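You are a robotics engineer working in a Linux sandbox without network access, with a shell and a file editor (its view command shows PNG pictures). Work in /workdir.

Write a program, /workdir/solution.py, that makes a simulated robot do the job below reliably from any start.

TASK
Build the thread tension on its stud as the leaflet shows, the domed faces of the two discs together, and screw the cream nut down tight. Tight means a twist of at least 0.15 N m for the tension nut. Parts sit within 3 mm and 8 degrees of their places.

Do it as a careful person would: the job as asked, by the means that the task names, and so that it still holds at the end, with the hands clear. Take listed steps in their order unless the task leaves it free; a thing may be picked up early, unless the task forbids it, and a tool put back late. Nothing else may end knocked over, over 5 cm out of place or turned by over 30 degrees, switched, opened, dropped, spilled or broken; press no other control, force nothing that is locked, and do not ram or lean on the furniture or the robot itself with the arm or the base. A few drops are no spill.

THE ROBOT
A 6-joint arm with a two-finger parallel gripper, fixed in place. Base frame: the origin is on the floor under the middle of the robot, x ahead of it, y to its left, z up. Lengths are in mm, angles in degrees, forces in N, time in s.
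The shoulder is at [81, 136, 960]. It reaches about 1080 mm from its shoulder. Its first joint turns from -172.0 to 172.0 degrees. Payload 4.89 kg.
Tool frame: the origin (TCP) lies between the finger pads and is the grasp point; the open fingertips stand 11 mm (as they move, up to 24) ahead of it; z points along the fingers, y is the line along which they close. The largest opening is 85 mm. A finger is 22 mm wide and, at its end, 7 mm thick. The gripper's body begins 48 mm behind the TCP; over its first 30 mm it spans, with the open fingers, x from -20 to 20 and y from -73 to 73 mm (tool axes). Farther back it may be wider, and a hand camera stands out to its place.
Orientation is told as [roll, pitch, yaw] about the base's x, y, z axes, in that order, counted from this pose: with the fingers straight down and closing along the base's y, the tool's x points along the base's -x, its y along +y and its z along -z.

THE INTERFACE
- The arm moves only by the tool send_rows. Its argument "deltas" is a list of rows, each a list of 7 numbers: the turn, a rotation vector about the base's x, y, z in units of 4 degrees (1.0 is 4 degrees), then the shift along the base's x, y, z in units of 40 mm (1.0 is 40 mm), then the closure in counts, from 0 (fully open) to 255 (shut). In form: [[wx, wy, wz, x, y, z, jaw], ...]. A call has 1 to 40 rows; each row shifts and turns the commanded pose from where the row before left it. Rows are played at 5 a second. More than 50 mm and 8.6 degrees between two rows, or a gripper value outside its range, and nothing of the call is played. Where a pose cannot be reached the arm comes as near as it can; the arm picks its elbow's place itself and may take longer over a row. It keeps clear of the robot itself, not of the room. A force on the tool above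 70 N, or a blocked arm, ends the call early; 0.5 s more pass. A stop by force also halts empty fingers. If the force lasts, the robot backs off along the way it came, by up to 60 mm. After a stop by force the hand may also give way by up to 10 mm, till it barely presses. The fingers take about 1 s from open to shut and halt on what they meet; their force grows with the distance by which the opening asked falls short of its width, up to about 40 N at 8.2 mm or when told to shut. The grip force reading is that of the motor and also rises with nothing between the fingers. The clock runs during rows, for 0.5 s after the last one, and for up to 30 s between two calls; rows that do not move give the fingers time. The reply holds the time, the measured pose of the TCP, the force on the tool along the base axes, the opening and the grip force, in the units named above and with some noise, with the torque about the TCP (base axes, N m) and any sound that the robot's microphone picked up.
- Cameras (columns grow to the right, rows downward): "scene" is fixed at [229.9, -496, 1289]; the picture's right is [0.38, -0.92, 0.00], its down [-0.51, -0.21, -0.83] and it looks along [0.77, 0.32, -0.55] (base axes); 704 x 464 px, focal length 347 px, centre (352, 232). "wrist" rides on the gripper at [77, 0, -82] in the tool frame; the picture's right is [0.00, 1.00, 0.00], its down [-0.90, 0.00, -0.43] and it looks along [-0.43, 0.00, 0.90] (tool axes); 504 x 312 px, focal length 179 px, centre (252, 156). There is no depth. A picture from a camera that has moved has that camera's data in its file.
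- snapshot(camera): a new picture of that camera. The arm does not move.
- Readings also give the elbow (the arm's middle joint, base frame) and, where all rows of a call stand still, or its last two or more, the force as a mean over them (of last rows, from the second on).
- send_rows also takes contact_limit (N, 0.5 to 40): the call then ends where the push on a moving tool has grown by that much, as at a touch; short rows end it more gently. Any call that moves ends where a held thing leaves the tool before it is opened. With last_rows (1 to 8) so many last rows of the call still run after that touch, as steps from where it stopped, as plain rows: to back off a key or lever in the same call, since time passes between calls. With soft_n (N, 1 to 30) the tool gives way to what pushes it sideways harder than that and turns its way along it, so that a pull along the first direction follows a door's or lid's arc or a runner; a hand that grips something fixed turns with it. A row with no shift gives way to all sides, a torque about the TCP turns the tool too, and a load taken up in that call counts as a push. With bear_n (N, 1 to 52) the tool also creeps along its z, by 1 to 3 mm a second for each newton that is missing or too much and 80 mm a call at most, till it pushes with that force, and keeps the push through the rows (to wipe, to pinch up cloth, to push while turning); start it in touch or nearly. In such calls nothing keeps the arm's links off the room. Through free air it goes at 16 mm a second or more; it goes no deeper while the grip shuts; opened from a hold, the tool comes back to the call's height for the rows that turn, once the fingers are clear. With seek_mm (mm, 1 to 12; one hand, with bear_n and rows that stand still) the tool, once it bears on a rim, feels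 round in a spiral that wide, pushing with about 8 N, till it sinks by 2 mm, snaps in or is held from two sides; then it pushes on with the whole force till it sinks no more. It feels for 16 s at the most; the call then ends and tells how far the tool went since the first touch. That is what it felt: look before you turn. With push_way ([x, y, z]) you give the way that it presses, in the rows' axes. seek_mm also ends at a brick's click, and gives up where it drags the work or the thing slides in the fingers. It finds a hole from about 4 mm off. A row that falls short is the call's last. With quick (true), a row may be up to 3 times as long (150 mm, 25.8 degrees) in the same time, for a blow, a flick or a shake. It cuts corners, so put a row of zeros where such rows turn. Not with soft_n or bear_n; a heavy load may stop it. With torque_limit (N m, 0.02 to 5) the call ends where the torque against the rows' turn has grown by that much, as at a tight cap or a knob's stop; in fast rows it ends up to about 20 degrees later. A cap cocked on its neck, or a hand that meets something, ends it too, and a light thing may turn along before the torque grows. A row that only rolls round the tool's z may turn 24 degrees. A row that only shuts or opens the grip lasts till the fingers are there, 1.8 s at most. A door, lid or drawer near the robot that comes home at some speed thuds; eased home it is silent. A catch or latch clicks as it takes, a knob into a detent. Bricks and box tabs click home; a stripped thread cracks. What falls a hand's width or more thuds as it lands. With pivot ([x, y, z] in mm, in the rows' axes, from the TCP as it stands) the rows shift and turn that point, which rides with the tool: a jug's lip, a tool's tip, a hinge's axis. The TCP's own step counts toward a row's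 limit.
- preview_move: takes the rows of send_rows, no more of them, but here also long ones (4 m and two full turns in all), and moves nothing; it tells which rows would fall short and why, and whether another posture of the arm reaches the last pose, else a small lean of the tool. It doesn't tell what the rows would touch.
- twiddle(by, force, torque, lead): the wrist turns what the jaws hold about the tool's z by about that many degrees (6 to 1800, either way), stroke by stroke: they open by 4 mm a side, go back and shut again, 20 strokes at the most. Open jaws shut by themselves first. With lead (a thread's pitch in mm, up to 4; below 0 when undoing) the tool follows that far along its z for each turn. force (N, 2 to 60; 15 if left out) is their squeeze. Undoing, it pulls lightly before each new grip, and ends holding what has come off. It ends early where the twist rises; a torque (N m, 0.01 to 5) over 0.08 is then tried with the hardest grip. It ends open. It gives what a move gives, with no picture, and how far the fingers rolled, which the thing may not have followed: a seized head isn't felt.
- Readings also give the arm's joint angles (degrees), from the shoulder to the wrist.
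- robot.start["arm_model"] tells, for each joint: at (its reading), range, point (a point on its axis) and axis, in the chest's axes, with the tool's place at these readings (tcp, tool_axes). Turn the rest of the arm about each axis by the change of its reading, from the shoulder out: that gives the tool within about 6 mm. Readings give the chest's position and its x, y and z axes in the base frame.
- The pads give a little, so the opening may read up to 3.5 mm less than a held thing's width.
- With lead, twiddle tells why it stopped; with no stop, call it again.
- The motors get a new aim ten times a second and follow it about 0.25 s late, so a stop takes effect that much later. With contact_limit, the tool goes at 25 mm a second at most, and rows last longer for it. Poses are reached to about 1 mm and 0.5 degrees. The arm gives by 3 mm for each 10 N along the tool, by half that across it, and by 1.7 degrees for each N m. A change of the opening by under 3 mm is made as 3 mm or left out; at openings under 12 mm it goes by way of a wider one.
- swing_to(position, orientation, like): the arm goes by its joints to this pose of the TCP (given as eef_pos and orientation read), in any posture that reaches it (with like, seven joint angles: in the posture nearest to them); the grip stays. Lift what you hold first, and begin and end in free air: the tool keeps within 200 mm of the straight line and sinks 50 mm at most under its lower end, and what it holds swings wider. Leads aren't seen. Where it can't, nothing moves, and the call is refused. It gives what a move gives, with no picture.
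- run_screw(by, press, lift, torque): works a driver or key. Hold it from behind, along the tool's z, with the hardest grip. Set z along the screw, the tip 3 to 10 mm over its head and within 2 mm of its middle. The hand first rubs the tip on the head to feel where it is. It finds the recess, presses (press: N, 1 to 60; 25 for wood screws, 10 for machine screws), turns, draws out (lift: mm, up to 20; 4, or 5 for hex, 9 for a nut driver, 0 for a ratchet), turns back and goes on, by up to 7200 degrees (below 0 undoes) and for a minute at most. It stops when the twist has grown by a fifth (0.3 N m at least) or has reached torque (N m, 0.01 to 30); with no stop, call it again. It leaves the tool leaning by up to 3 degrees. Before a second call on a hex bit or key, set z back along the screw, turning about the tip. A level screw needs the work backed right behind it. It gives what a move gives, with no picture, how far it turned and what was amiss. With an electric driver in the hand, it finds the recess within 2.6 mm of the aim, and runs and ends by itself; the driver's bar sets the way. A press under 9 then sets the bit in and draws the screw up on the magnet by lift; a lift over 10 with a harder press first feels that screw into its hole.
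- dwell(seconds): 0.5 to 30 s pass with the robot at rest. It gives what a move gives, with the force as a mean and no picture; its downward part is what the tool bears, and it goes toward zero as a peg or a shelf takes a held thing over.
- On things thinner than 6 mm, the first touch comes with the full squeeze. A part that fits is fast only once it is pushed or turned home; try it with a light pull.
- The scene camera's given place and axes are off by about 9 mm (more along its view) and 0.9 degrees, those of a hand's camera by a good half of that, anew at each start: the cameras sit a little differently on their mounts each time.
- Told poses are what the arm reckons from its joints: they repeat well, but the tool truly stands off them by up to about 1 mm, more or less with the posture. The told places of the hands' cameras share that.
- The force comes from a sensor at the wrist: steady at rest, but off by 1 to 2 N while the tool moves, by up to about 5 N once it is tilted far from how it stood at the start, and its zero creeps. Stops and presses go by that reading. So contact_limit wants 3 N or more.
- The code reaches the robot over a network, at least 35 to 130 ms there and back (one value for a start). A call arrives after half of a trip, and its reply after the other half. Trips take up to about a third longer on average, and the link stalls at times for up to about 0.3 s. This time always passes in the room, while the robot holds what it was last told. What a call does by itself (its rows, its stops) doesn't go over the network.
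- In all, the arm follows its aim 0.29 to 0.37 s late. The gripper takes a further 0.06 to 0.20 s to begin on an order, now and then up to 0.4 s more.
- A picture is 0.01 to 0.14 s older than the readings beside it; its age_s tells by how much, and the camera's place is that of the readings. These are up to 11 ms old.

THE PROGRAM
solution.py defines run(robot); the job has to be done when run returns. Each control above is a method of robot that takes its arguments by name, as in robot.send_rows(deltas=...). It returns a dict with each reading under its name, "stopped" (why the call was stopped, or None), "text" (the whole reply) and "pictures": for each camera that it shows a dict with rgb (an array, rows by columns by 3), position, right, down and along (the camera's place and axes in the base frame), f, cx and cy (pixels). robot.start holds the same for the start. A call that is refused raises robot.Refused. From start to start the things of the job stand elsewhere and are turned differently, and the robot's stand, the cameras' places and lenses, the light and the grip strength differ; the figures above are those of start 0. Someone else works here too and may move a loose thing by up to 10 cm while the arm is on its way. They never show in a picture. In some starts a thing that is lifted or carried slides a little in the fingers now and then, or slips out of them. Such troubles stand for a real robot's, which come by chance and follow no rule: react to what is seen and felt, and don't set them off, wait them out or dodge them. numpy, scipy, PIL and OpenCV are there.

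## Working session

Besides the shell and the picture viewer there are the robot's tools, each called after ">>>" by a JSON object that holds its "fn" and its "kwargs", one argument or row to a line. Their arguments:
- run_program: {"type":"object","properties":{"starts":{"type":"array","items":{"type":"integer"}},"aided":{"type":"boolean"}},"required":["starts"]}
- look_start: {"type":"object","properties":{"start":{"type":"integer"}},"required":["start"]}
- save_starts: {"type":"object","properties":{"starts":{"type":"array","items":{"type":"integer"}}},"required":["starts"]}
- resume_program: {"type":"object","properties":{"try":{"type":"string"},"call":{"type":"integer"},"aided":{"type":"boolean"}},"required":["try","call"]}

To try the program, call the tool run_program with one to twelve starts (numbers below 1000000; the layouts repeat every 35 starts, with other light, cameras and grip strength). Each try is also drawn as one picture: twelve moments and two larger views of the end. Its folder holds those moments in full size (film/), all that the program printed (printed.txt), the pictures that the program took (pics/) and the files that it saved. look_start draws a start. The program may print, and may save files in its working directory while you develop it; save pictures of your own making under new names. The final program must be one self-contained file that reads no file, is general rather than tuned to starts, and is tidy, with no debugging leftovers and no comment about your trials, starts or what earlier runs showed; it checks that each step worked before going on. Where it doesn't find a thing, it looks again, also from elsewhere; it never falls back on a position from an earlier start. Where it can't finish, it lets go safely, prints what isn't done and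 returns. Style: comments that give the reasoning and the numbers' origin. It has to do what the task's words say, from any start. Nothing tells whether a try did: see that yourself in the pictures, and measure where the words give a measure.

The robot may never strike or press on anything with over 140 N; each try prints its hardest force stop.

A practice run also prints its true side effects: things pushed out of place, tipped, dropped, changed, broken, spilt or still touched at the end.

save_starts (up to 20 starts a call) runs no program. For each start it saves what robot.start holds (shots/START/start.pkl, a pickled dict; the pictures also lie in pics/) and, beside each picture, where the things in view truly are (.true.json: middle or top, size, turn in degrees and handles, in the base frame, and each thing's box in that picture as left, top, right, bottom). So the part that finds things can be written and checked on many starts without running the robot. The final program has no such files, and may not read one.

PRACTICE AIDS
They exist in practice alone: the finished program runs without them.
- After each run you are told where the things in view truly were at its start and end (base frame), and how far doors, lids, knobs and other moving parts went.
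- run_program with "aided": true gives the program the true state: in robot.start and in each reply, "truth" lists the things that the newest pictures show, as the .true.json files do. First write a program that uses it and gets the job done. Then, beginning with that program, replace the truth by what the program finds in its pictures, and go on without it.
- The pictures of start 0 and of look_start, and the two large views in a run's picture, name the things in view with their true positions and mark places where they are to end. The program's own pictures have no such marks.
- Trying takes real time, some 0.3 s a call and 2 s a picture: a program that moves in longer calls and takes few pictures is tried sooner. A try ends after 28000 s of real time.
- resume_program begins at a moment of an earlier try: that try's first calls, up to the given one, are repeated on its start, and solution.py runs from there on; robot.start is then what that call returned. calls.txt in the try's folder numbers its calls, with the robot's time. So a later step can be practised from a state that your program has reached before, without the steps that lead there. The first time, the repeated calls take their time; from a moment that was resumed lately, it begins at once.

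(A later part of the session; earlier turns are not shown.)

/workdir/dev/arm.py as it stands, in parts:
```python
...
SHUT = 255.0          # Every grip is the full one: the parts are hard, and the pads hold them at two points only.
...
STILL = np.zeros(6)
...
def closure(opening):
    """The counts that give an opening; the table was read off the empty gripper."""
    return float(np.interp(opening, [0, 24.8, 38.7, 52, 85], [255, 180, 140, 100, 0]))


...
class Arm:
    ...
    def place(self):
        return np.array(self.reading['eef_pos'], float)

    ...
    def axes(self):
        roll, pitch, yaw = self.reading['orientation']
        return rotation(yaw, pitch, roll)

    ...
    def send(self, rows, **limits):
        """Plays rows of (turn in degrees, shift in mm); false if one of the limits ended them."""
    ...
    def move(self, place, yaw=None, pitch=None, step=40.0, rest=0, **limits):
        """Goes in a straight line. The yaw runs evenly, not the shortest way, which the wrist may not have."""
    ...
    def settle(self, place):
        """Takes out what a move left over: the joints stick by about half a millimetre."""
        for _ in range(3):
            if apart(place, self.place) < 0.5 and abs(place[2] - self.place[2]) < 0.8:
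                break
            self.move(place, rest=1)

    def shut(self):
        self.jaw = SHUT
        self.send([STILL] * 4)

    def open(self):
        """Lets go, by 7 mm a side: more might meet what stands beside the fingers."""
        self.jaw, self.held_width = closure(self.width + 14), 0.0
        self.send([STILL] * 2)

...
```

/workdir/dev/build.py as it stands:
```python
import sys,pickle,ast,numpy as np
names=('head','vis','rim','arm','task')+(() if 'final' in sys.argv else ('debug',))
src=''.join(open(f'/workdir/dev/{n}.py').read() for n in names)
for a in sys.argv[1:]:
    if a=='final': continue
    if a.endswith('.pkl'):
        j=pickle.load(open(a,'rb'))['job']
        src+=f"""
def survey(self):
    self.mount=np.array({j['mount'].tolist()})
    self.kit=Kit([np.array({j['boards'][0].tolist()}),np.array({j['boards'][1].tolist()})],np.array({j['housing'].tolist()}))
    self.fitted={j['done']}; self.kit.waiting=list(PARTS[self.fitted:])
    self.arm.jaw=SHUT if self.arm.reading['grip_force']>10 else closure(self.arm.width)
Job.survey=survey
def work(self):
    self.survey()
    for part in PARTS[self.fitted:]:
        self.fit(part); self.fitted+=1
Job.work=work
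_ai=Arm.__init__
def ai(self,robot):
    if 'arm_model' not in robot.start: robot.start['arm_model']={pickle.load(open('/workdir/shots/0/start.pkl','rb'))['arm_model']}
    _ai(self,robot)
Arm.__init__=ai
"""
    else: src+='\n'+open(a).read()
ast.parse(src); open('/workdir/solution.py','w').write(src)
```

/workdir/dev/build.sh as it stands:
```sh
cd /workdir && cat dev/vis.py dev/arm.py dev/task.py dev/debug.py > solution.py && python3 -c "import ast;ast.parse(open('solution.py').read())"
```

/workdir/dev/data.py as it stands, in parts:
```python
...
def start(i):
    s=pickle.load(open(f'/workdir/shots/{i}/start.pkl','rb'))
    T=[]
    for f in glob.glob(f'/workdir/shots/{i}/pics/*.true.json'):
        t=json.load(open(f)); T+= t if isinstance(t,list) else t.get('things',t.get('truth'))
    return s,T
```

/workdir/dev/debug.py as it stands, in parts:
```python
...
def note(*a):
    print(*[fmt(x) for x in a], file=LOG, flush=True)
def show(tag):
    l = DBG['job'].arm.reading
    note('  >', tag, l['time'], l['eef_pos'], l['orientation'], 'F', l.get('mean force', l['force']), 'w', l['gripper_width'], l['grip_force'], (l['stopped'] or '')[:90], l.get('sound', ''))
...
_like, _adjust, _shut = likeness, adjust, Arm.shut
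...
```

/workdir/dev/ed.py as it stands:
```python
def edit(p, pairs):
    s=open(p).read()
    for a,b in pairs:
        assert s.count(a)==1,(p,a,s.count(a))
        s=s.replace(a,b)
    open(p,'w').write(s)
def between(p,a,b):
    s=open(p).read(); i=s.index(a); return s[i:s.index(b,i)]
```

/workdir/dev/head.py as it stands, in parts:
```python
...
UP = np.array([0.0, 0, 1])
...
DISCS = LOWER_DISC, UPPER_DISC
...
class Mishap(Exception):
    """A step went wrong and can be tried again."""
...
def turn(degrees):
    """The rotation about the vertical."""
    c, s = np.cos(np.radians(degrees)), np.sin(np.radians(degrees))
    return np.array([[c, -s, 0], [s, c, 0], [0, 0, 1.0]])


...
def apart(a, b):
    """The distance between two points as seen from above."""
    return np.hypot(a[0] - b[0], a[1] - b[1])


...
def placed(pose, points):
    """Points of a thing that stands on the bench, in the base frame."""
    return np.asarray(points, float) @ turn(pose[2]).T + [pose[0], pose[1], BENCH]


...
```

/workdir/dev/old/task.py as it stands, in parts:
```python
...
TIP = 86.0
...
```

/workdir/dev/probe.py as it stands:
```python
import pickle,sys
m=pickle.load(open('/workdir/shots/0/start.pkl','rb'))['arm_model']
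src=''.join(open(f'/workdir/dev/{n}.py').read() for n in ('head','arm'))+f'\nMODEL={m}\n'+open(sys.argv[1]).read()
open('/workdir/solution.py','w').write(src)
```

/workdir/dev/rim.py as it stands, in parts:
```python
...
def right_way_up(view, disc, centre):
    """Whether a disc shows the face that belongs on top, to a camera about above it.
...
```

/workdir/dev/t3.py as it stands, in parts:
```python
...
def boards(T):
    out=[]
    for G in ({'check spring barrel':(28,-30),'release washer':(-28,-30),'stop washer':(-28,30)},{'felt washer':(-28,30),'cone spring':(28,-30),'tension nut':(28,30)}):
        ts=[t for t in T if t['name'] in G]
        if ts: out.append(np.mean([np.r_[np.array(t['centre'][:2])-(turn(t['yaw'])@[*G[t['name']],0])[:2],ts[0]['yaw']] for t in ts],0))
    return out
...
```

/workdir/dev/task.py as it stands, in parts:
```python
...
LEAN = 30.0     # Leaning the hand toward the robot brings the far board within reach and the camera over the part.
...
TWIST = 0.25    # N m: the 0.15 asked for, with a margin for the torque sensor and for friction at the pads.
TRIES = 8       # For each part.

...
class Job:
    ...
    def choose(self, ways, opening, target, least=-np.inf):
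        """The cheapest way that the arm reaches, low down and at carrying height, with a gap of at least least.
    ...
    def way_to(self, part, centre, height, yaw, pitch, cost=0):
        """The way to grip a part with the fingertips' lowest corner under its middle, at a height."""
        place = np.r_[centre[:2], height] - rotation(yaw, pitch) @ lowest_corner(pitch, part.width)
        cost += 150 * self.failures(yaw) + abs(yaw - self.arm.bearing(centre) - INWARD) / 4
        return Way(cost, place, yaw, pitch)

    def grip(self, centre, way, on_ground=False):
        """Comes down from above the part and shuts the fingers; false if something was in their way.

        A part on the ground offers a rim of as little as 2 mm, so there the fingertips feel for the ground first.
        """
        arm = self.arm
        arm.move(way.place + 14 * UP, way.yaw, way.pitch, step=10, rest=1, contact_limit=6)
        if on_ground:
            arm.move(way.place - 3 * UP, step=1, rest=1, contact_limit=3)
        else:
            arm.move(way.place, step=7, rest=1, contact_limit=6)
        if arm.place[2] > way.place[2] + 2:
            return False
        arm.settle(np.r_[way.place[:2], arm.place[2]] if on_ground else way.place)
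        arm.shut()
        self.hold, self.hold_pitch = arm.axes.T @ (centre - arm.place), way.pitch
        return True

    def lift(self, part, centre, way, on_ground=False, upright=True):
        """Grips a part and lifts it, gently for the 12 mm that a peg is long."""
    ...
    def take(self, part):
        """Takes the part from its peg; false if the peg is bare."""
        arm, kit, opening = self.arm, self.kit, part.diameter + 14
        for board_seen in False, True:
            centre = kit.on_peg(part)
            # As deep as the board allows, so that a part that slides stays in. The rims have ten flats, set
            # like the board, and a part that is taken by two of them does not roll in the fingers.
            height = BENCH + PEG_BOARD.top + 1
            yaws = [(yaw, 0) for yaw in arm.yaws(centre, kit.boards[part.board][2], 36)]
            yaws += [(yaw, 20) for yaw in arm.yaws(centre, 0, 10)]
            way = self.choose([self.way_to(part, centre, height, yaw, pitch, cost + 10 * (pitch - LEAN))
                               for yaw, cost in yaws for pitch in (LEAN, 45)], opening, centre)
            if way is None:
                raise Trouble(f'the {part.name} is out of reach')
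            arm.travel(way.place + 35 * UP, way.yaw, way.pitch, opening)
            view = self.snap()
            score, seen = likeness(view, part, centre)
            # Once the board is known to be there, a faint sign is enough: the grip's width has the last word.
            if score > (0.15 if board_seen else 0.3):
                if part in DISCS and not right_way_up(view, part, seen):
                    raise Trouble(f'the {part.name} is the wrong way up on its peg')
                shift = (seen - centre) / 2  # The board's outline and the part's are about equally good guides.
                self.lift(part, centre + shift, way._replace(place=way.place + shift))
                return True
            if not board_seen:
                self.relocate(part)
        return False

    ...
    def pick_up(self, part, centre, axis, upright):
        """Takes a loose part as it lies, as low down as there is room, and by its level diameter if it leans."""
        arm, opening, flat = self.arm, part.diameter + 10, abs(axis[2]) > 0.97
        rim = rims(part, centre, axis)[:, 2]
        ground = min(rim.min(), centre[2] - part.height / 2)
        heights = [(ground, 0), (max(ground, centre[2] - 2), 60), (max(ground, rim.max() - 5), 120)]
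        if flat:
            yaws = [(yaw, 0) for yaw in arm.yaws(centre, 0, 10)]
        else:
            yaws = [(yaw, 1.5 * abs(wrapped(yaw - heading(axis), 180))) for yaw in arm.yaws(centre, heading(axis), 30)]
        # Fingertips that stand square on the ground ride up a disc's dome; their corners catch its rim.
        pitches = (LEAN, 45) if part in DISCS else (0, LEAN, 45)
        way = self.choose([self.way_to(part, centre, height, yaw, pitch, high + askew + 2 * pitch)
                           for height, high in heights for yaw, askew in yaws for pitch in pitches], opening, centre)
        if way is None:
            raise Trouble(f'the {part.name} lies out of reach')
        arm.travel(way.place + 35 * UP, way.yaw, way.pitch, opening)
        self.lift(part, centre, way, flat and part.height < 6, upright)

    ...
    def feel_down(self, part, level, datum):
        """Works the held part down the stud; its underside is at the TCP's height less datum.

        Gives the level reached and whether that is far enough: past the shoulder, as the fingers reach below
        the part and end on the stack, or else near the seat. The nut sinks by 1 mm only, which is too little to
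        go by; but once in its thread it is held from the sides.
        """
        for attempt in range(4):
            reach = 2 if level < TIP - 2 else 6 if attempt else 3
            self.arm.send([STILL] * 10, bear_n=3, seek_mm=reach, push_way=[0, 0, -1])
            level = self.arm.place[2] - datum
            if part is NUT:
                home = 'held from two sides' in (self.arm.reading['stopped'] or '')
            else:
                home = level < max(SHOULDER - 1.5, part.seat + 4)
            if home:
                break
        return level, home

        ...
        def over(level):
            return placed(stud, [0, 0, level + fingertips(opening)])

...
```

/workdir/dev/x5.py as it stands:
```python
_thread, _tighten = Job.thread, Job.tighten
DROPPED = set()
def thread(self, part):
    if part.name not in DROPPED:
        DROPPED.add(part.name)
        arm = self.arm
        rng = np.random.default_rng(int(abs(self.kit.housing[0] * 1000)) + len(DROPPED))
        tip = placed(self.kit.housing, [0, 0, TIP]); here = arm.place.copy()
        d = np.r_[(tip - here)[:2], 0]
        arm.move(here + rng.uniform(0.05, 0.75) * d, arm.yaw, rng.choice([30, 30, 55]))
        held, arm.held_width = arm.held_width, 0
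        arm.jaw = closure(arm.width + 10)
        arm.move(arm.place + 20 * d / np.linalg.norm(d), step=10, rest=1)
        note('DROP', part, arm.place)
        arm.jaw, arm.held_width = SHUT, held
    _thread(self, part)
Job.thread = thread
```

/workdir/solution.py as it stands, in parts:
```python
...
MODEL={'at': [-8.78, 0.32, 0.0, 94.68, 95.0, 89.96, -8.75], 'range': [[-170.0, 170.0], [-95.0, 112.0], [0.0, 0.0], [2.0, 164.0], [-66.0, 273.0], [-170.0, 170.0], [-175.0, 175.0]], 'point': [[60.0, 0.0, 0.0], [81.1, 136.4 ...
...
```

```bash
cd /workdir && python3 - <<'E'
import sys; sys.path.insert(0,'dev')
from ed import *
edit('dev/arm.py', [
("""    def shut(self):
        self.jaw = SHUT
""","""    def shut(self, slowly=False):
        \"\"\"Grips; slowly, the fingers go their first 13 mm in about the shortest steps that they make.\"\"\"
        for opening in self.width - 3.3 * np.arange(1, 5) if slowly else ():
            self.jaw = closure(opening)
            self.send([STILL] * 2)
        self.jaw = SHUT
"""),
])
edit('dev/task.py', [
("""        A part on the ground offers a rim of as little as 2 mm, so there the fingertips feel for the ground first.
""","""        A part on the ground offers a rim of as little as 2 mm. So as not to ride over it, the fingertips feel for
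        the ground, press on it with some 10 N and shut slowly.
"""),
("""        arm.settle(np.r_[way.place[:2], arm.place[2]] if on_ground else way.place)
        arm.shut()
""","""        if on_ground:
            arm.settle(np.r_[way.place[:2], arm.place[2]])
            arm.move(arm.place - 2.5 * UP, rest=1)
        else:
            arm.settle(way.place)
        arm.shut(slowly=on_ground)
"""),
("""        # Fingertips that stand square on the ground ride up a disc's dome; their corners catch its rim.
        pitches = (LEAN, 45) if part in DISCS else (0, LEAN, 45)
        way = self.choose([self.way_to(part, centre, height, yaw, pitch, high + askew + 2 * pitch)
                           for height, high in heights for yaw, askew in yaws for pitch in pitches], opening, centre)
""","""        # Fingertips that stand square on the ground ride up a disc's dome. Their corners catch its rim, best when
        # they reach just past its middle.
        pitches, past = ((15, LEAN, 45), 1) if part in DISCS else ((0, LEAN, 45), 0)
        ways = [self.way_to(part, centre + past * turn(yaw)[:, 0], height, yaw, pitch, high + askew + 2 * pitch)
                for height, high in heights for yaw, askew in yaws for pitch in pitches]
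        way = self.choose(ways, opening, centre)
"""),
("TRIES = 8       # For each part.","TRIES = 12      # For each part; one that fell may take several to pick up and turn over."),
])
edit('dev/debug.py',[("def shut(self):\n    _shut(self); show('shut')","def shut(self, slowly=False):\n    _shut(self, slowly); show('shut')")])
E
cat > dev/x7.py <<'E'
_fit = Job.fit
def fit(self, part):
    rng = np.random.default_rng(int(abs(self.kit.housing[0] * 1000)) + self.fitted)
    true = self.kit.boards[part.board].copy()
    for _ in range(200):
        a, d = rng.uniform(0, 2 * np.pi), rng.choice([8, 20, 40, 58, 80, 100])
        fake = true + [d * np.cos(a), d * np.sin(a), rng.uniform(-25, 25)]
        local = (placed(fake, [0, 0, 0]) - placed(self.kit.housing, [0, 0, 0])) @ turn(self.kit.housing[2])
        if apart(fake, self.kit.housing) > 125 and -110 < local[1] < 10 and apart(fake, self.arm.pillar) < 945: break
    else: fake = true
    self.kit.boards[part.board] = fake
    note('FAKE', part, fake - true)
    _fit(self, part)
    note('AFTER', self.kit.boards[part.board] - true)
Job.fit = fit
Job.tighten = lambda self: None
E
python3 dev/build.py dev/x7.py
```

```text
(no output)
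```

>>> {"fn": "run_program", "kwargs": {
  "starts": [3,6,21,24],
  "aided": true
}}

```text
start 3: the program ran to its end; ended at 663 s after 555 calls; force stops 0; side effects: none; picture: runs/039_start3/film.png
truly, at the start (base frame, mm): check spring barrel middle [509.0, -411.0, 770.0], turned -152.0 degrees; felt washer middle [948.0, -448.0, 766.0], turned -154.0 degrees; tension disc middle [537.0, -463.0, 766.0], turned -152.0 degrees; tension disc middle [922.0, -394.0, 766.0], turned -154.0 degrees; release washer middle [558.0, -384.0, 766.0], turned -152.0 degrees; cone spring middle [872.0, -419.0, 772.0], turned -154.0 degrees; stop washer middle [587.0, -437.0, 766.0], turned -152.0 degrees; tension nut middle [898.0, -473.0, 770.0], turned -154.0 degrees; peg board middle [548.0, -424.0, 754.0], turned -152.0 degrees
truly, at the end (base frame, mm): tension disc middle [720.0, -488.0, 793.0], turned -139.0 degrees; release washer middle [720.0, -488.0, 797.0], turned -137.0 degrees; cone spring middle [720.0, -488.0, 807.0], turned -174.0 degrees; tension nut middle [720.0, -488.0, 831.0], turned -137.0 degrees; leaflet middle [643.0, -694.0, 873.0], turned -180.0 degrees; peg board middle [550.0, -423.0, 754.0], turned -151.0 degrees; peg board middle [910.0, -433.0, 754.0], turned -154.0 degrees; thumb nut middle [1051.0, -448.0, 770.0], turned 180.0 degrees; yellow plug middle [395.0, -557.0, 748.0], turned 180.0 degrees; ram middle [1077.0, -538.0, 794.0], turned -180.0 degrees; return spring middle [1107.0, -448.0, 789.0], turned 180.0 degrees; yellow lead middle [340.0, -424.0, 743.0]; edge fence middle [1100.0, -623.0, 753.0], turned 180.0 degrees
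The tension nut: it did not go onto the stud.
All eight parts are on the stud and the nut is tight.

start 6: the program ran to its end; ended at 499 s after 476 calls; force stops 0; side effects: none; picture: runs/039_start6/film.png
truly, at the start (base frame, mm): check spring barrel middle [381.0, 496.0, 770.0], turned -86.0 degrees; tension disc middle [441.0, 501.0, 766.0], turned -86.0 degrees; tension disc middle [361.0, 933.0, 766.0], turned -109.0 degrees; cone spring middle [343.0, 880.0, 772.0], turned -109.0 degrees
truly, at the end (base frame, mm): tension disc middle [438.0, 720.0, 789.0], turned -80.0 degrees; tension disc middle [438.0, 720.0, 793.0], turned -112.0 degrees; release washer middle [438.0, 720.0, 797.0], turned -70.0 degrees; cone spring middle [438.0, 720.0, 807.0], turned -112.0 degrees; tension nut middle [438.0, 720.0, 831.0], turned -118.0 degrees; leaflet middle [631.0, 661.0, 873.0], turned -93.0 degrees; peg board middle [381.0, 895.0, 754.0], turned -108.0 degrees; peg board middle [409.0, 526.0, 754.0], turned -86.0 degrees; yellow plug middle [507.0, 395.0, 748.0], turned -90.0 degrees; yellow lead middle [374.0, 340.0, 743.0]; edge fence middle [573.0, 1100.0, 753.0], turned -90.0 degrees
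All eight parts are on the stud and the nut is tight.

start 21: the program ran to its end; ended at 201 s after 191 calls; force stops 0; side effects: none; picture: runs/039_start21/film.png
truly, at the start (base frame, mm): felt washer middle [14.0, 592.0, 766.0], turned 38.0 degrees; tension disc middle [286.0, 814.0, 766.0], turned 81.0 degrees; tension disc middle [51.0, 545.0, 766.0], turned 38.0 degrees; release washer middle [336.0, 749.0, 766.0], turned 81.0 degrees; cone spring middle [95.0, 580.0, 772.0], turned 38.0 degrees; stop washer middle [277.0, 759.0, 766.0], turned 81.0 degrees; tension nut middle [58.0, 627.0, 770.0], turned 38.0 degrees; peg board middle [55.0, 586.0, 754.0], turned 38.0 degrees; leaflet middle [30.0, 852.0, 873.0], turned 50.0 degrees; thumb nut middle [-35.0, 457.0, 770.0], turned 45.0 degrees; return spring middle [-74.0, 418.0, 789.0], turned 45.0 degrees; peg board middle [311.0, 782.0, 754.0], turned 81.0 degrees; pin rack middle [-158.0, 462.0, 758.0], turned 45.0 degrees; peg board middle [-94.0, 398.0, 754.0], turned 45.0 degrees
truly, at the end (base frame, mm): check spring barrel middle [171.0, 720.0, 777.0], turned 91.0 degrees; felt washer middle [171.0, 720.0, 785.0], turned 52.0 degrees; tension disc middle [171.0, 720.0, 789.0], turned 88.0 degrees; tension disc middle [51.0, 545.0, 766.0], turned 38.0 degrees; cone spring middle [95.0, 580.0, 772.0], turned 38.0 degrees; tension nut middle [58.0, 627.0, 770.0], turned 38.0 degrees; peg board middle [55.0, 586.0, 754.0], turned 38.0 degrees; thumb nut middle [-35.0, 457.0, 770.0], turned 45.0 degrees; peg board middle [-94.0, 398.0, 754.0], turned 45.0 degrees; pin rack middle [-158.0, 462.0, 758.0], turned 45.0 degrees; edge fence middle [-193.0, 547.0, 753.0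], turned 45.0 degrees; leaflet middle [30.0, 852.0, 873.0], turned 50.0 degrees; peg board middle [311.0, 782.0, 754.0], turned 81.0 degrees
Stopped: the disc with its dome down is the wrong way up on its peg. Not fitted: disc with its dome down, release washer, cone spring, stop washer, tension nut.

start 24: the program ran to its end; ended at 534 s after 505 calls; force stops 0; side effects: none; picture: runs/039_start24/film.png
truly, at the start (base frame, mm): check spring barrel middle [546.0, -322.0, 770.0], turned -179.0 degrees; felt washer middle [893.0, -403.0, 766.0], turned 151.0 degrees; tension disc middle [548.0, -382.0, 766.0], turned -179.0 degrees; tension disc middle [922.0, -350.0, 766.0], turned 151.0 degrees; release washer middle [602.0, -321.0, 766.0], turned -179.0 degrees; cone spring middle [873.0, -323.0, 772.0], turned 151.0 degrees; stop washer middle [604.0, -381.0, 766.0], turned -179.0 degrees; tension nut middle [844.0, -376.0, 770.0], turned 151.0 degrees
truly, at the end (base frame, mm): tension disc middle [720.0, -438.0, 793.0], turned 154.0 degrees; cone spring middle [720.0, -438.0, 807.0], turned 154.0 degrees; tension nut middle [720.0, -438.0, 831.0], turned 154.0 degrees; leaflet middle [719.0, -636.0, 873.0], turned -179.0 degrees; peg board middle [574.0, -352.0, 754.0], turned -178.0 degrees; peg board middle [883.0, -363.0, 754.0], turned 151.0 degrees; yellow plug middle [395.0, -507.0, 748.0], turned 180.0 degrees; ram middle [1077.0, -488.0, 794.0], turned -180.0 degrees; return spring middle [1107.0, -398.0, 789.0], turned 180.0 degrees; yellow lead middle [340.0, -374.0, 743.0]; edge fence middle [1100.0, -573.0, 753.0], turned 180.0 degrees
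All eight parts are on the stud and the nut is tight.
```

```bash
cd /workdir; for s in 3 6 21 24; do echo == $s; grep -E "^(FAKE|AFTER|likeness|relocate|feel_down|fit RAISED|grip RAISED|take RAISED)" runs/039_start$s/log.txt | sed -e 's/_with_its_dome//; s/\.00\b//g; s/ -> None//; s/likeness [a-z_]* /L /; s/relocate [a-z_]*/RELOC/; s/feel_down [a-z_]* 86 [0-9.]* -> /fd/' | tr '\n' ' ' | sed 's/FAKE/\n/g' | cut -c1-260; echo; done
```

```text
== 3

 check_spring_barrel [-96.35 -26.79 16.14] L 0.12 [ 0.75 -3. 0. ] RELOC L 0.87 [0. 0.25 0. ] fd(40.70, True) AFTER [-0.16 0.54 -0. ] 
 felt_washer [-15.87 12.17 7.94] L -0.25 [-3.75 3.75 0. ] RELOC L 0.64 [0. 0.25 0. ] fd(44.10, True) AFTER [0.03 0.38 0.17] 
 disc_up [ 7.82 1.68 -15.21] L 0.45 [ 2.25 -1.25 0. ] fd(47, True) AFTER [ 7.82 1.68 -15.21] 
 disc_down [-37.35 44.38 -11.72] L 0.06 [-1.5 3.75 0. ] RELOC L 0.82 [0.25 0. 0. ] fd(57.30, True) AFTER [-0.02 -0.14 -0.01] 
 release_washer [-79.52 -8.73 -3.47] L 0 [ 4. -1. 0.] RELOC L 0.84 [0.5 0. 0. ] fd(64.30, True) AFTER [-8.44 -1.82 15.15] 
 cone_spring [-57.86 -3.96 9.18] L 0.07 [3.75 5.25 0. ] RELOC L 0.61 [-1.25 -0.25 0. ] fd(66.80, True) AFTER [ 0.07 0.17 -0.13] 
 stop_washer [ 3.96 -6.95 14.67] L 0.78 [-5. -2.75 0. ] fd(75.60, True) AFTER [ 3.96 -6.95 14.67] 
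 tension_nut [-17.3 36.07 -20.56] L -0 [-4.5 -2.75 0. ] RELOC L 0.92 [-0.5 -0.25 0. ] fd(84.70, False) L -0.04 [-2. 5. 0.] RELOC L -0.04 [-1. 4.5 0. ] fd(84.70, True) AFTER [-0.48 0.15 -0.19] 

== 6

 check_spring_barrel [-24.69 -52.48 -4.79] L -0.01 [3. 0.75 0. ] RELOC L 0.81 [0.5 0.25 0. ] fd(40.30, True) AFTER [ 0.21 -0.5 -0.01] 
 felt_washer [-17.12 -36.15 13.18] L -0.24 [-3. -1.25 0. ] RELOC L 0.71 [0.25 0.5 0. ] fd(43.10, True) AFTER [-0.53 -0.19 -0.02] 
 disc_up [-39.59 5.74 23.34] L -0.12 [ 0.75 -5.25 0. ] RELOC L 0.48 [ 0.5 -1. 0. ] fd(54.80, True) AFTER [-0.08 -0.12 0.08] 
 disc_down [-3.44 -7.22 -5.39] L 0.79 [0. 5.25 0. ] fd(55.80, True) AFTER [-3.44 -7.22 -5.39] 
 release_washer [ 1.86 -19.91 23.1 ] L 0.05 [-4.75 -0.75 0. ] RELOC L 0.86 [0.75 0.5 0. ] fd(64.60, True) AFTER [-0.27 -0.11 0.07] 
 cone_spring [-4.32 -6.73 18.61] L -0.02 [1.25 3.5 0. ] RELOC L 0.66 [ 0. -0.75 0. ] fd(66.10, True) AFTER [4.04 5.68 5.53] 
 stop_washer [ 7.38 -3.09 -9.77] L -0.29 [-5. 3.25 0. ] RELOC L 0.77 [0.25 1.25 0. ] fd(75.90, True) AFTER [ 0.35 -0.11 -0.1 ] 
 tension_nut [-45.37 -36.13 -21.99] L -0.06 [-2.75 4.5 0. ] RELOC L 0.85 [0.25 0.5 0. ] fd(84.10, True) AFTER [ 0.05 0.09 -0.03] 

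== 21

 check_spring_barrel [-38.43 11.08 22.56] L 0.29 [-3.75 -5.25 0. ] RELOC L 0.94 [0.5 0.5 0. ] fd(39.60, True) AFTER [-0.03 -0.37 -0.02] 
 felt_washer [-37.57 -92.68 -19.86] L -0.35 [-1. -4.75 0. ] RELOC L 0.76 [-0.5 0. 0. ] fd(43.40, True) AFTER [ 0.63 0.44 -0.05] 
 disc_up [ 5.36 79.82 14.63] L 0.08 [-1.75 -5. 0. ] RELOC L 0.71 [-0.25 0. 0. ] fd(52.90, True) AFTER [-0.17 0.37 0.13] 
 disc_down [ -2.2 -7.69 -10.43] L 0.48 [5.25 5.25 0. ] take RAISED Trouble('the disc with its dome down is the wrong way up on its peg') fit RAISED Trouble('the disc with its dome down is the wrong way up on its peg') 

== 24

 check_spring_barrel [-57.17 -9.8 -2.36] L -0.03 [ 2. -1. 0.] RELOC L 0.94 [ 0.25 -1. 0. ] fd(40.60, True) AFTER [-0.24 0.42 -0.01] 
 felt_washer [-57.97 1.78 10.94] L -0.19 [1.5 5.25 0. ] RELOC L 0.67 [ 0. -0.25 0. ] fd(42.60, True) AFTER [ 0.14 -0.1 0.07] 
 disc_up [-90.38 -42.79 17.93] L 0.02 [-4.25 -5.25 0. ] RELOC L 0.86 [ 0.25 -0.75 0. ] fd(54.30, True) AFTER [ 0.11 -0.32 -0.03] 
 disc_down [-25.01 -31.21 -19.29] L -0.16 [1.75 1.75 0. ] RELOC L 0.95 [ 0.5 -0.5 0. ] fd(56.40, True) AFTER [-0.33 0.08 -0.08] 
 release_washer [-18.99 -54.8 -7.07] L -0.09 [3. 1.25 0. ] RELOC L 0.82 [ 0. -1.25 0. ] fd(63.10, True) AFTER [-0.27 0.13 -0.19] 
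 cone_spring [ 4.5 19.49 -4.88] L -0.05 [-4. -3. 0.] RELOC L 0.73 [-0.5 0. 0. ] fd(65.70, True) AFTER [ 0.19 -0.04 0.08] 
 stop_washer [77.6 19.43 -4.41] L -0.31 [-4.25 -3.75 0. ] RELOC L 0.80 [ 0.25 -0.25 0. ] fd(75.10, True) AFTER [-0.27 -0.5 0.55] 
 tension_nut [-5.67 -5.65 14.74] L 0.05 [ 1. -1.5 0. ] RELOC L 0.77 [ 0.25 -0.5 0. ] fd(84.70, True) AFTER [ 0.08 0.04 -0.06] 
```

```bash
cd /workdir && n=$(grep -n "FAKE tension_nut" runs/039_start3/log.txt | cut -d: -f1); sed -n "$n,\$p" runs/039_start3/log.txt | sed -e 's/\.00\b//g' | grep -v choose | cut -c1-210 | head -32; python3 - <<'E'
import glob,re,numpy as np
D={}
for f in glob.glob('/workdir/runs/03[45]_*/log.txt'):
    for l in open(f):
        if l.startswith('likeness'):
            p=l.split()[1]; v=[float(x) for x in re.findall(r'-?\d+\.?\d*',l.split(p)[1])]
            if v[0]>0.2: D.setdefault(p,[]).append((v[0],np.hypot(v[1],v[2])))
for p,v in D.items():
    v=np.array(v); print(p,len(v),'score min',v[:,0].min(),'off max',np.sort(v[:,1])[-3:].round(1))
E
```

```text
FAKE tension_nut [-17.3 36.07 -20.56]
likeness tension_nut -0 [-4.5 -2.75 0. ]
relocate tension_nut -> None
likeness tension_nut 0.92 [-0.5 -0.25 0. ]
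  > shut 482.10 (898.60, -470.40, 781.50) (0.10, 30, 98.70) F (0.67, -0.04, -0.04) w 23.90 32.90  
grip [ 898.69 -472.98 770. ] (5.51, [ 898.34 -470.68 781.03], 98.55, 30) False -> True
take tension_nut -> True
  > STOP 492.60 (716.10, -487.50, 843.60) (0, 29.80, 113.60) F (1.30, -0.10, 0.30) w 23.90 32.90 stopped in row 18: the force on the tool changed by as much as was asked; the commanded po 
feel_down tension_nut 86 757.60 -> (84.70, False)
set_down 117.30 30 -> None
likeness tension_nut -0.04 [-2. 5. 0.]
relocate tension_nut -> None
likeness tension_nut -0.04 [-1. 4.5 0. ]
take tension_nut -> False
inspect tension_nut [ 720.17 -407.89 746.5 ] -> (0.75, [ 720.17 -407.89 746. ], [0. 0. 1.]) truth 037_look_at (([ 721. -408. 746.], 0))
search tension_nut -> (0.75, [ 720.17 -407.89 746. ], [0. 0. 1.]) truth 037_look_at (([ 721. -408. 746.], 0))
  > shut 624.70 (721, -408, 764) (0.20, 0.20, 119.80) F (0.82, -0.45, 0.52) w 24.40 33  
grip [ 720.17 -407.89 746. ] (0.43, [ 720.17 -407.89 763.71], 120, 0) False -> True
fetch tension_nut -> True
  > STOP 634.90 (718.60, -490.50, 849.90) (0.20, 0.10, 113.30) F (0.50, -0.10, 1.10) w 24.40 32.70 stopped in row 18: the force on the tool changed by as much as was asked; the commanded po 
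  > seek 646.40 (720.30, -488.50, 848.60) (-0.30, 0.20, 113.80) F (-0.24, 0.66, 3.35) w 24.40 32.90 stopped in row 10: it sank and bears again, or is held from two sides; the commanded pose  
feel_down tension_nut 86 763.90 -> (84.70, True)
  > STOP 657.70 (720, -488.50, 860.90) (0, 0, 113.40) F (0.80, -0.60, 1) w 14.50 0.20 stopped in row 9: the force on the tool changed by as much as was asked; the commanded pos 
feel_top 97 -> 97.07
check_stack tension_nut -> None
fit tension_nut -> None
AFTER [-0.48 0.15 -0.19]
check_spring_barrel 24 score min 0.73 off max [1.  1.  1.1]
felt_washer 24 score min 0.56 off max [1.  1.1 1.6]
disc_with_its_dome_up 24 score min 0.49 off max [1.2 1.3 1.9]
disc_with_its_dome_down 24 score min 0.77 off max [1.8 1.8 1.8]
release_washer 24 score min 0.72 off max [1.1 1.2 1.4]
cone_spring 24 score min 0.57 off max [1.2 1.6 2. ]
stop_washer 24 score min 0.75 off max [0.9 1.  1.1]
tension_nut 20 score min 0.8 off max [1.1 1.2 1.5]
```

```bash
cd /workdir && awk '$2>490 && $2<575' runs/039_start3/calls.txt | grep -v preview | tr '\n' ';'
```

```text
443 492.6 s send_rows;444 493.7 s send_rows;446 494.6 s send_rows;448 495.8 s send_rows;449 513.7 s send_rows;450 530.7 s send_rows;451 547.6 s send_rows;452 564.5 s send_rows;454 565.7 s send_rows;456 567.0 s send_rows;458 568.8 s send_rows;460 571.6 s send_rows;461 573.1 s send_rows;463 574.7 s send_rows;
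```

```bash
cd /workdir && cat > dev/x6.py <<'E'
def run(robot):
    robot.start.setdefault('arm_model', MODEL)
    arm = Arm(robot); arm.jaw = SHUT
    def tell(tag):
        r = robot.snapshot(camera='wrist')
        print(tag, [(t['centre'], t.get('tilt')) for t in r.get('truth') or [] if 'tension nut' in t['name']], arm.place, arm.reading['orientation'], arm.reading.get('mean force'), arm.width, '|', arm.reading['text'].split('chest axes')[-1][55:300], arm.reading.get('the tool went since the first touch'))
    tell('start')
    for reach in (3, 6):
        arm.send([STILL] * 10, bear_n=3, seek_mm=reach, push_way=[0, 0, -1]); tell('seek')
    p = arm.place.copy()
    for d in ([2.5, 0, 0], [0, 2.5, 0], [-2.5, 0, 0], [0, -2.5, 0]):
        arm.move(p + d, step=1, rest=3); tell(str(d)); arm.move(p, step=1, rest=1)
E
python3 dev/probe.py dev/x6.py
```

```text
(no output)
```

>>> {"fn": "resume_program", "kwargs": {
  "try": "039_start3",
  "call": 448,
  "aided": true
}}

```text
start 3: the program ran to its end; ended at 525 s after 25 calls; force stops 0; side effects: tension nut is still touched; picture: runs/040_start3/film.png
truly, at the start (base frame, mm): check spring barrel middle [509.0, -411.0, 770.0], turned -152.0 degrees; felt washer middle [948.0, -448.0, 766.0], turned -154.0 degrees; tension disc middle [537.0, -463.0, 766.0], turned -152.0 degrees; tension disc middle [922.0, -394.0, 766.0], turned -154.0 degrees; release washer middle [558.0, -384.0, 766.0], turned -152.0 degrees; cone spring middle [872.0, -419.0, 772.0], turned -154.0 degrees; stop washer middle [587.0, -437.0, 766.0], turned -152.0 degrees; tension nut middle [898.0, -473.0, 770.0], turned -154.0 degrees; peg board middle [548.0, -424.0, 754.0], turned -152.0 degrees
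truly, at the end (base frame, mm): tension disc middle [720.0, -488.0, 793.0], turned -139.0 degrees; tension nut middle [720.0, -488.0, 831.0], turned -138.0 degrees; peg board middle [550.0, -423.0, 754.0], turned -151.0 degrees; leaflet middle [643.0, -694.0, 873.0], turned -180.0 degrees; peg board middle [910.0, -433.0, 754.0], turned -154.0 degrees; thumb nut middle [1051.0, -448.0, 770.0], turned 180.0 degrees; yellow plug middle [395.0, -557.0, 748.0], turned 180.0 degrees; ram middle [1077.0, -538.0, 794.0], turned -180.0 degrees; return spring middle [1107.0, -448.0, 789.0], turned 180.0 degrees; yellow lead middle [340.0, -424.0, 743.0]; edge fence middle [1100.0, -623.0, 753.0], turned 180.0 degrees; pin rack middle [1135.0, -538.0, 758.0], turned -180.0 degrees; peg board middle [1135.0, -448.0, 754.0], turned -180.0 degrees
start [([720.0, -488.0, 835.0], 0)] [ 719.7 -486.1  846.1] [0.0, 29.8, 113.6] None 23.9 |  None
seek [([720.0, -488.0, 831.0], 0)] [ 718.9 -485.8  842.3] [0.0, 30.2, 113.9] [0.5, -0.54, 1.13] 24.4 | topped in row 10: it sank and bears again, or is held from two sides; the commanded pose is now the measured one [-0.3, -0.1, -0.1]
seek [([720.0, -488.0, 831.0], 0)] [ 718.9 -485.9  842.3] [-0.2, 30.4, 113.8] [-0.25, -0.39, 1.76] 24.4 | topped in row 10: it sank and bears again, or is held from two sides; the commanded pose is now the measured one [-0.1, 0.0, 0.0]
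[2.5, 0, 0] [([720.0, -488.0, 831.0], 0)] [ 719.6 -485.9  842. ] [0.0, 30.3, 113.9] [-2.12, 0.29, -0.45] 24.4 | 1.0]] None
[0, 2.5, 0] [([720.0, -488.0, 831.0], 1)] [ 719.4 -485.4  843. ] [-0.1, 30.6, 113.8] [-0.25, -5.39, -1.0] 24.4 | 1.0]] None
[-2.5, 0, 0] [([720.0, -488.0, 831.0], 1)] [ 718.4 -485.6  842.7] [-0.4, 30.7, 113.8] [8.73, -6.48, -1.58] 24.4 | .0002, 1.0]] None
[0, -2.5, 0] [([720.0, -488.0, 831.0], 0)] [ 718.7 -486.2  842.3] [-0.4, 30.4, 113.8] [3.38, 1.86, 0.51] 24.4 | 1.0]] None
```

```bash
cd /workdir && cat > dev/x6.py <<'E'
def run(robot):
    robot.start.setdefault('arm_model', MODEL)
    arm = Arm(robot); arm.jaw = SHUT
    def tell(tag):
        r = robot.snapshot(camera='wrist')
        print(tag, [(t['centre'], t.get('tilt')) for t in r.get('truth') or [] if 'tension nut' in t['name']], arm.place, arm.reading['orientation'], arm.reading.get('mean force'), arm.width, '|', arm.reading['stopped'], arm.reading.get('the tool went since the first touch'))
    print(robot.start['text'][-420:])
    tell('start')
    p = arm.place.copy()
    for d in ([4, 0, 0], [0, 4, 0], [-4, 0, 0], [0, -4, 0]):
        arm.move(p + d, step=1, rest=3); tell(str(d)); arm.move(p, step=1, rest=1)
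E
python3 dev/probe.py dev/x6.py
```

```text
(no output)
```

>>> {"fn": "resume_program", "kwargs": {
  "try": "039_start3",
  "call": 450,
  "aided": true
}}

```text
start 3: the program ran to its end; ended at 545 s after 21 calls; force stops 0; side effects: tension nut is still touched; picture: runs/041_start3/film.png
truly, at the start (base frame, mm): check spring barrel middle [509.0, -411.0, 770.0], turned -152.0 degrees; felt washer middle [948.0, -448.0, 766.0], turned -154.0 degrees; tension disc middle [537.0, -463.0, 766.0], turned -152.0 degrees; tension disc middle [922.0, -394.0, 766.0], turned -154.0 degrees; release washer middle [558.0, -384.0, 766.0], turned -152.0 degrees; cone spring middle [872.0, -419.0, 772.0], turned -154.0 degrees; stop washer middle [587.0, -437.0, 766.0], turned -152.0 degrees; tension nut middle [898.0, -473.0, 770.0], turned -154.0 degrees; peg board middle [548.0, -424.0, 754.0], turned -152.0 degrees
truly, at the end (base frame, mm): tension disc middle [720.0, -488.0, 793.0], turned -139.0 degrees; tension nut middle [720.0, -488.0, 831.0], turned -140.0 degrees; peg board middle [550.0, -423.0, 754.0], turned -151.0 degrees; leaflet middle [643.0, -694.0, 873.0], turned -180.0 degrees; peg board middle [910.0, -433.0, 754.0], turned -154.0 degrees; thumb nut middle [1051.0, -448.0, 770.0], turned 180.0 degrees; yellow plug middle [395.0, -557.0, 748.0], turned 180.0 degrees; ram middle [1077.0, -538.0, 794.0], turned -180.0 degrees; return spring middle [1107.0, -448.0, 789.0], turned 180.0 degrees; yellow lead middle [340.0, -424.0, 743.0]; edge fence middle [1100.0, -623.0, 753.0], turned 180.0 degrees; pin rack middle [1135.0, -538.0, 758.0], turned -180.0 degrees; peg board middle [1135.0, -448.0, 754.0],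 turned -180.0 degrees
.0, 2.1]
mean force: [0.5, -0.03, 1.77]
moment: [0.02, 0.0, -0.07]
gripper_width: 23.9
grip_force: 32.9
joint angles: [-42.7, 46.7, 0.0, 82.5, 157.6, 100.6, -160.3]
elbow: [292.1, -203.9, 1251.9]
joints allow a turn about the tool's z of: [330.0, -10.0]
the tool went since the first touch: [-0.1, 0.0, 0.0]
chest position: [-0.1, 0.1, 959.9]
chest axes: [[1.0, 0.0, 0.0001], [0.0, 1.0, -0.0001], [-0.0001, 0.0001, 1.0]]
start [([720.0, -488.0, 831.0], 1)] [ 719.5 -486.   842.3] [-0.5, 30.2, 114.8] [0.5, -0.03, 1.77] 23.9 | None [-0.1, 0.0, 0.0]
[4, 0, 0] [([720.0, -488.0, 831.0], 0)] [ 719.8 -486.   842.2] [0.0, 29.7, 115.2] [-13.96, 4.56, 3.59] 23.9 | None None
[0, 4, 0] [([720.0, -488.0, 831.0], 0)] [ 719.7 -485.6  842.2] [0.0, 30.2, 115.1] [-8.87, -3.87, 2.48] 23.9 | None None
[-4, 0, 0] [([720.0, -488.0, 831.0], 1)] [ 719.1 -485.6  842.4] [-0.4, 30.3, 115.1] [-0.17, -4.54, 1.47] 23.9 | None None
[0, -4, 0] [([720.0, -488.0, 831.0], 0)] [ 719.2 -486.3  842.1] [-0.5, 29.8, 115.2] [-3.11, 6.73, 3.06] 23.9 | None None
```

```bash
cd /workdir && python3 - <<'E'
import sys; sys.path.insert(0,'dev')
from ed import *
edit('dev/task.py', [
(between('dev/task.py',"            # Once the board is known to be there","            if not board_seen:"),
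"""            # A part shows within 2 mm of its place unless the board has moved. Once the board is known to be
            # there, a faint sign is enough: the grip's width has the last word.
            if score > 0.3 and apart(seen, centre) < 2.3 or board_seen and score > 0.15:
                shift = (seen - centre) / 2  # The board's outline and the part's are about equally good guides.
                self.lift(part, centre + shift, way._replace(place=way.place + shift))
                if part in DISCS and not right_way_up(view, part, seen):
                    raise Mishap('it has to be put down and turned over')
                return True
"""),
("""                home = 'held from two sides' in (self.arm.reading['stopped'] or '')
""","""                home = 'held from two sides' in (self.arm.reading['stopped'] or '') or self.arm.is_caught()
"""),
])
edit('dev/arm.py', [
("""    def shut(self, slowly""",'''    def is_caught(self):
        """Whether what is held cannot go sideways: sent to and fro by 6 mm, it then goes about 1 mm."""
        places = []
        for shift in 3, -6, 3:
            self.move(self.place + shift * self.axes[:, 1], step=1, rest=2)
            places.append(self.place)
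        return apart(*places[:2]) < 2.5

    def shut(self, slowly'''),
])
E
cat > dev/x6.py <<'E'
def run(robot):
    robot.start.setdefault('arm_model', MODEL)
    arm = Arm(robot); arm.jaw = SHUT
    mv = arm.move
    def tell(tag):
        r = robot.snapshot(camera='wrist')
        print(tag, [(t['centre'], t.get('tilt')) for t in r.get('truth') or [] if 'tension nut' in t['name']], arm.place, arm.reading.get('mean force'), arm.width, arm.reading['stopped'])
    def move(*a, **k):
        r = mv(*a, **k); print('   ', arm.place, arm.reading.get('mean force')); return r
    p = arm.place.copy()
    arm.move = move; print('caught', arm.is_caught()); arm.move = mv; tell('after')
    arm.move(arm.place + 6 * UP, step=2, rest=2); tell('lifted')
    for d in ([6.5, 0, 0], [0, -6.5, 0]):
        arm.settle(p + d + 5 * UP)
        arm.send([STILL] * 10, bear_n=3, push_way=[0, 0, -1]); tell('beside')
        arm.move = move; print('caught', arm.is_caught()); arm.move = mv; tell('after')
        arm.move(arm.place + 6 * UP, step=2, rest=2)
E
python3 dev/probe.py dev/x6.py
```

```text
(no output)
```

>>> {"fn": "resume_program", "kwargs": {
  "try": "039_start3",
  "call": 450,
  "aided": true
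}}

```text
start 3: the program ran to its end; ended at 563 s after 36 calls; force stops 0; side effects: tension nut is still touched; picture: runs/042_start3/film.png
truly, at the start (base frame, mm): check spring barrel middle [509.0, -411.0, 770.0], turned -152.0 degrees; felt washer middle [948.0, -448.0, 766.0], turned -154.0 degrees; tension disc middle [537.0, -463.0, 766.0], turned -152.0 degrees; tension disc middle [922.0, -394.0, 766.0], turned -154.0 degrees; release washer middle [558.0, -384.0, 766.0], turned -152.0 degrees; cone spring middle [872.0, -419.0, 772.0], turned -154.0 degrees; stop washer middle [587.0, -437.0, 766.0], turned -152.0 degrees; tension nut middle [898.0, -473.0, 770.0], turned -154.0 degrees; peg board middle [548.0, -424.0, 754.0], turned -152.0 degrees
truly, at the end (base frame, mm): stop washer middle [721.0, -487.0, 817.0], turned -149.0 degrees; tension nut middle [720.0, -495.0, 836.0], turned -140.0 degrees; leaflet middle [643.0, -694.0, 873.0], turned -180.0 degrees; peg board middle [550.0, -423.0, 754.0], turned -151.0 degrees; peg board middle [910.0, -433.0, 754.0], turned -154.0 degrees; yellow plug middle [395.0, -557.0, 748.0], turned 180.0 degrees; thumb nut middle [1051.0, -448.0, 770.0], turned 180.0 degrees; ram middle [1077.0, -538.0, 794.0], turned -180.0 degrees; return spring middle [1107.0, -448.0, 789.0], turned 180.0 degrees; yellow lead middle [340.0, -424.0, 743.0]; edge fence middle [1100.0, -623.0, 753.0], turned 180.0 degrees; pin rack middle [1135.0, -538.0, 758.0], turned -180.0 degrees; peg board middle [1135.0, -448.0, 754.0], turned -180.0 degrees
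    [ 719.  -486.3  842.5] [2.22, 3.64, 1.6]
    [ 719.6 -485.8  842.3] [-7.85, 0.88, 2.35]
    [ 719.4 -485.9  842.4] [-2.86, 2.67, 2.09]
caught True
after [([720.0, -488.0, 831.0], 1)] [ 719.4 -485.9  842.4] [-2.86, 2.67, 2.09] 23.9 None
lifted [([721.0, -489.0, 835.0], 1)] [ 720.2 -487.3  846.7] [0.81, -0.28, -1.03] 23.9 None
beside [([727.0, -488.0, 833.0], 1)] [ 725.8 -485.8  844.3] [0.73, 0.31, 2.41] 23.9 None
    [ 723.4 -486.7  843.6] [1.57, -0.07, 2.34]
    [ 725.5 -486.2  844. ] [-6.63, -4.11, 3.34]
    [ 725.1 -486.3  844.1] [-0.39, -1.91, 3.23]
caught True
after [([726.0, -489.0, 833.0], 1)] [ 725.1 -486.3  844.1] [-0.39, -1.91, 3.23] 23.9 None
beside [([721.0, -495.0, 832.0], 1)] [ 719.9 -492.6  843.7] [0.45, 0.36, 2.21] 23.9 None
    [ 717.2 -493.2  843.6] [2.23, 0.68, 2.99]
    [ 722.1 -491.7  843.7] [-0.13, -1.07, 2.46]
    [ 719.8 -492.1  843.6] [2.25, 0.23, 2.72]
caught False
after [([721.0, -494.0, 832.0], 1)] [ 719.8 -492.1  843.6] [2.25, 0.23, 2.72] 23.9 None
```

```bash
cd /workdir && python3 - <<'E'
import sys; sys.path.insert(0,'dev')
from ed import *
edit('dev/task.py', [
("""                home = 'held from two sides' in (self.arm.reading['stopped'] or '') or self.arm.is_caught()
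""","""                felt = 'held from two sides' in (self.arm.reading['stopped'] or '')
                home = felt or level < TIP - 0.4 and self.arm.is_caught()
"""),
])
edit('dev/arm.py', [("return apart(*places[:2]) < 2.5","return apart(*places[:2]) < 1.7")])
E
python3 dev/build.py dev/x5.py dev/x2.py; cat dev/x2.py
```

```text
Job.tighten=lambda self: None
```

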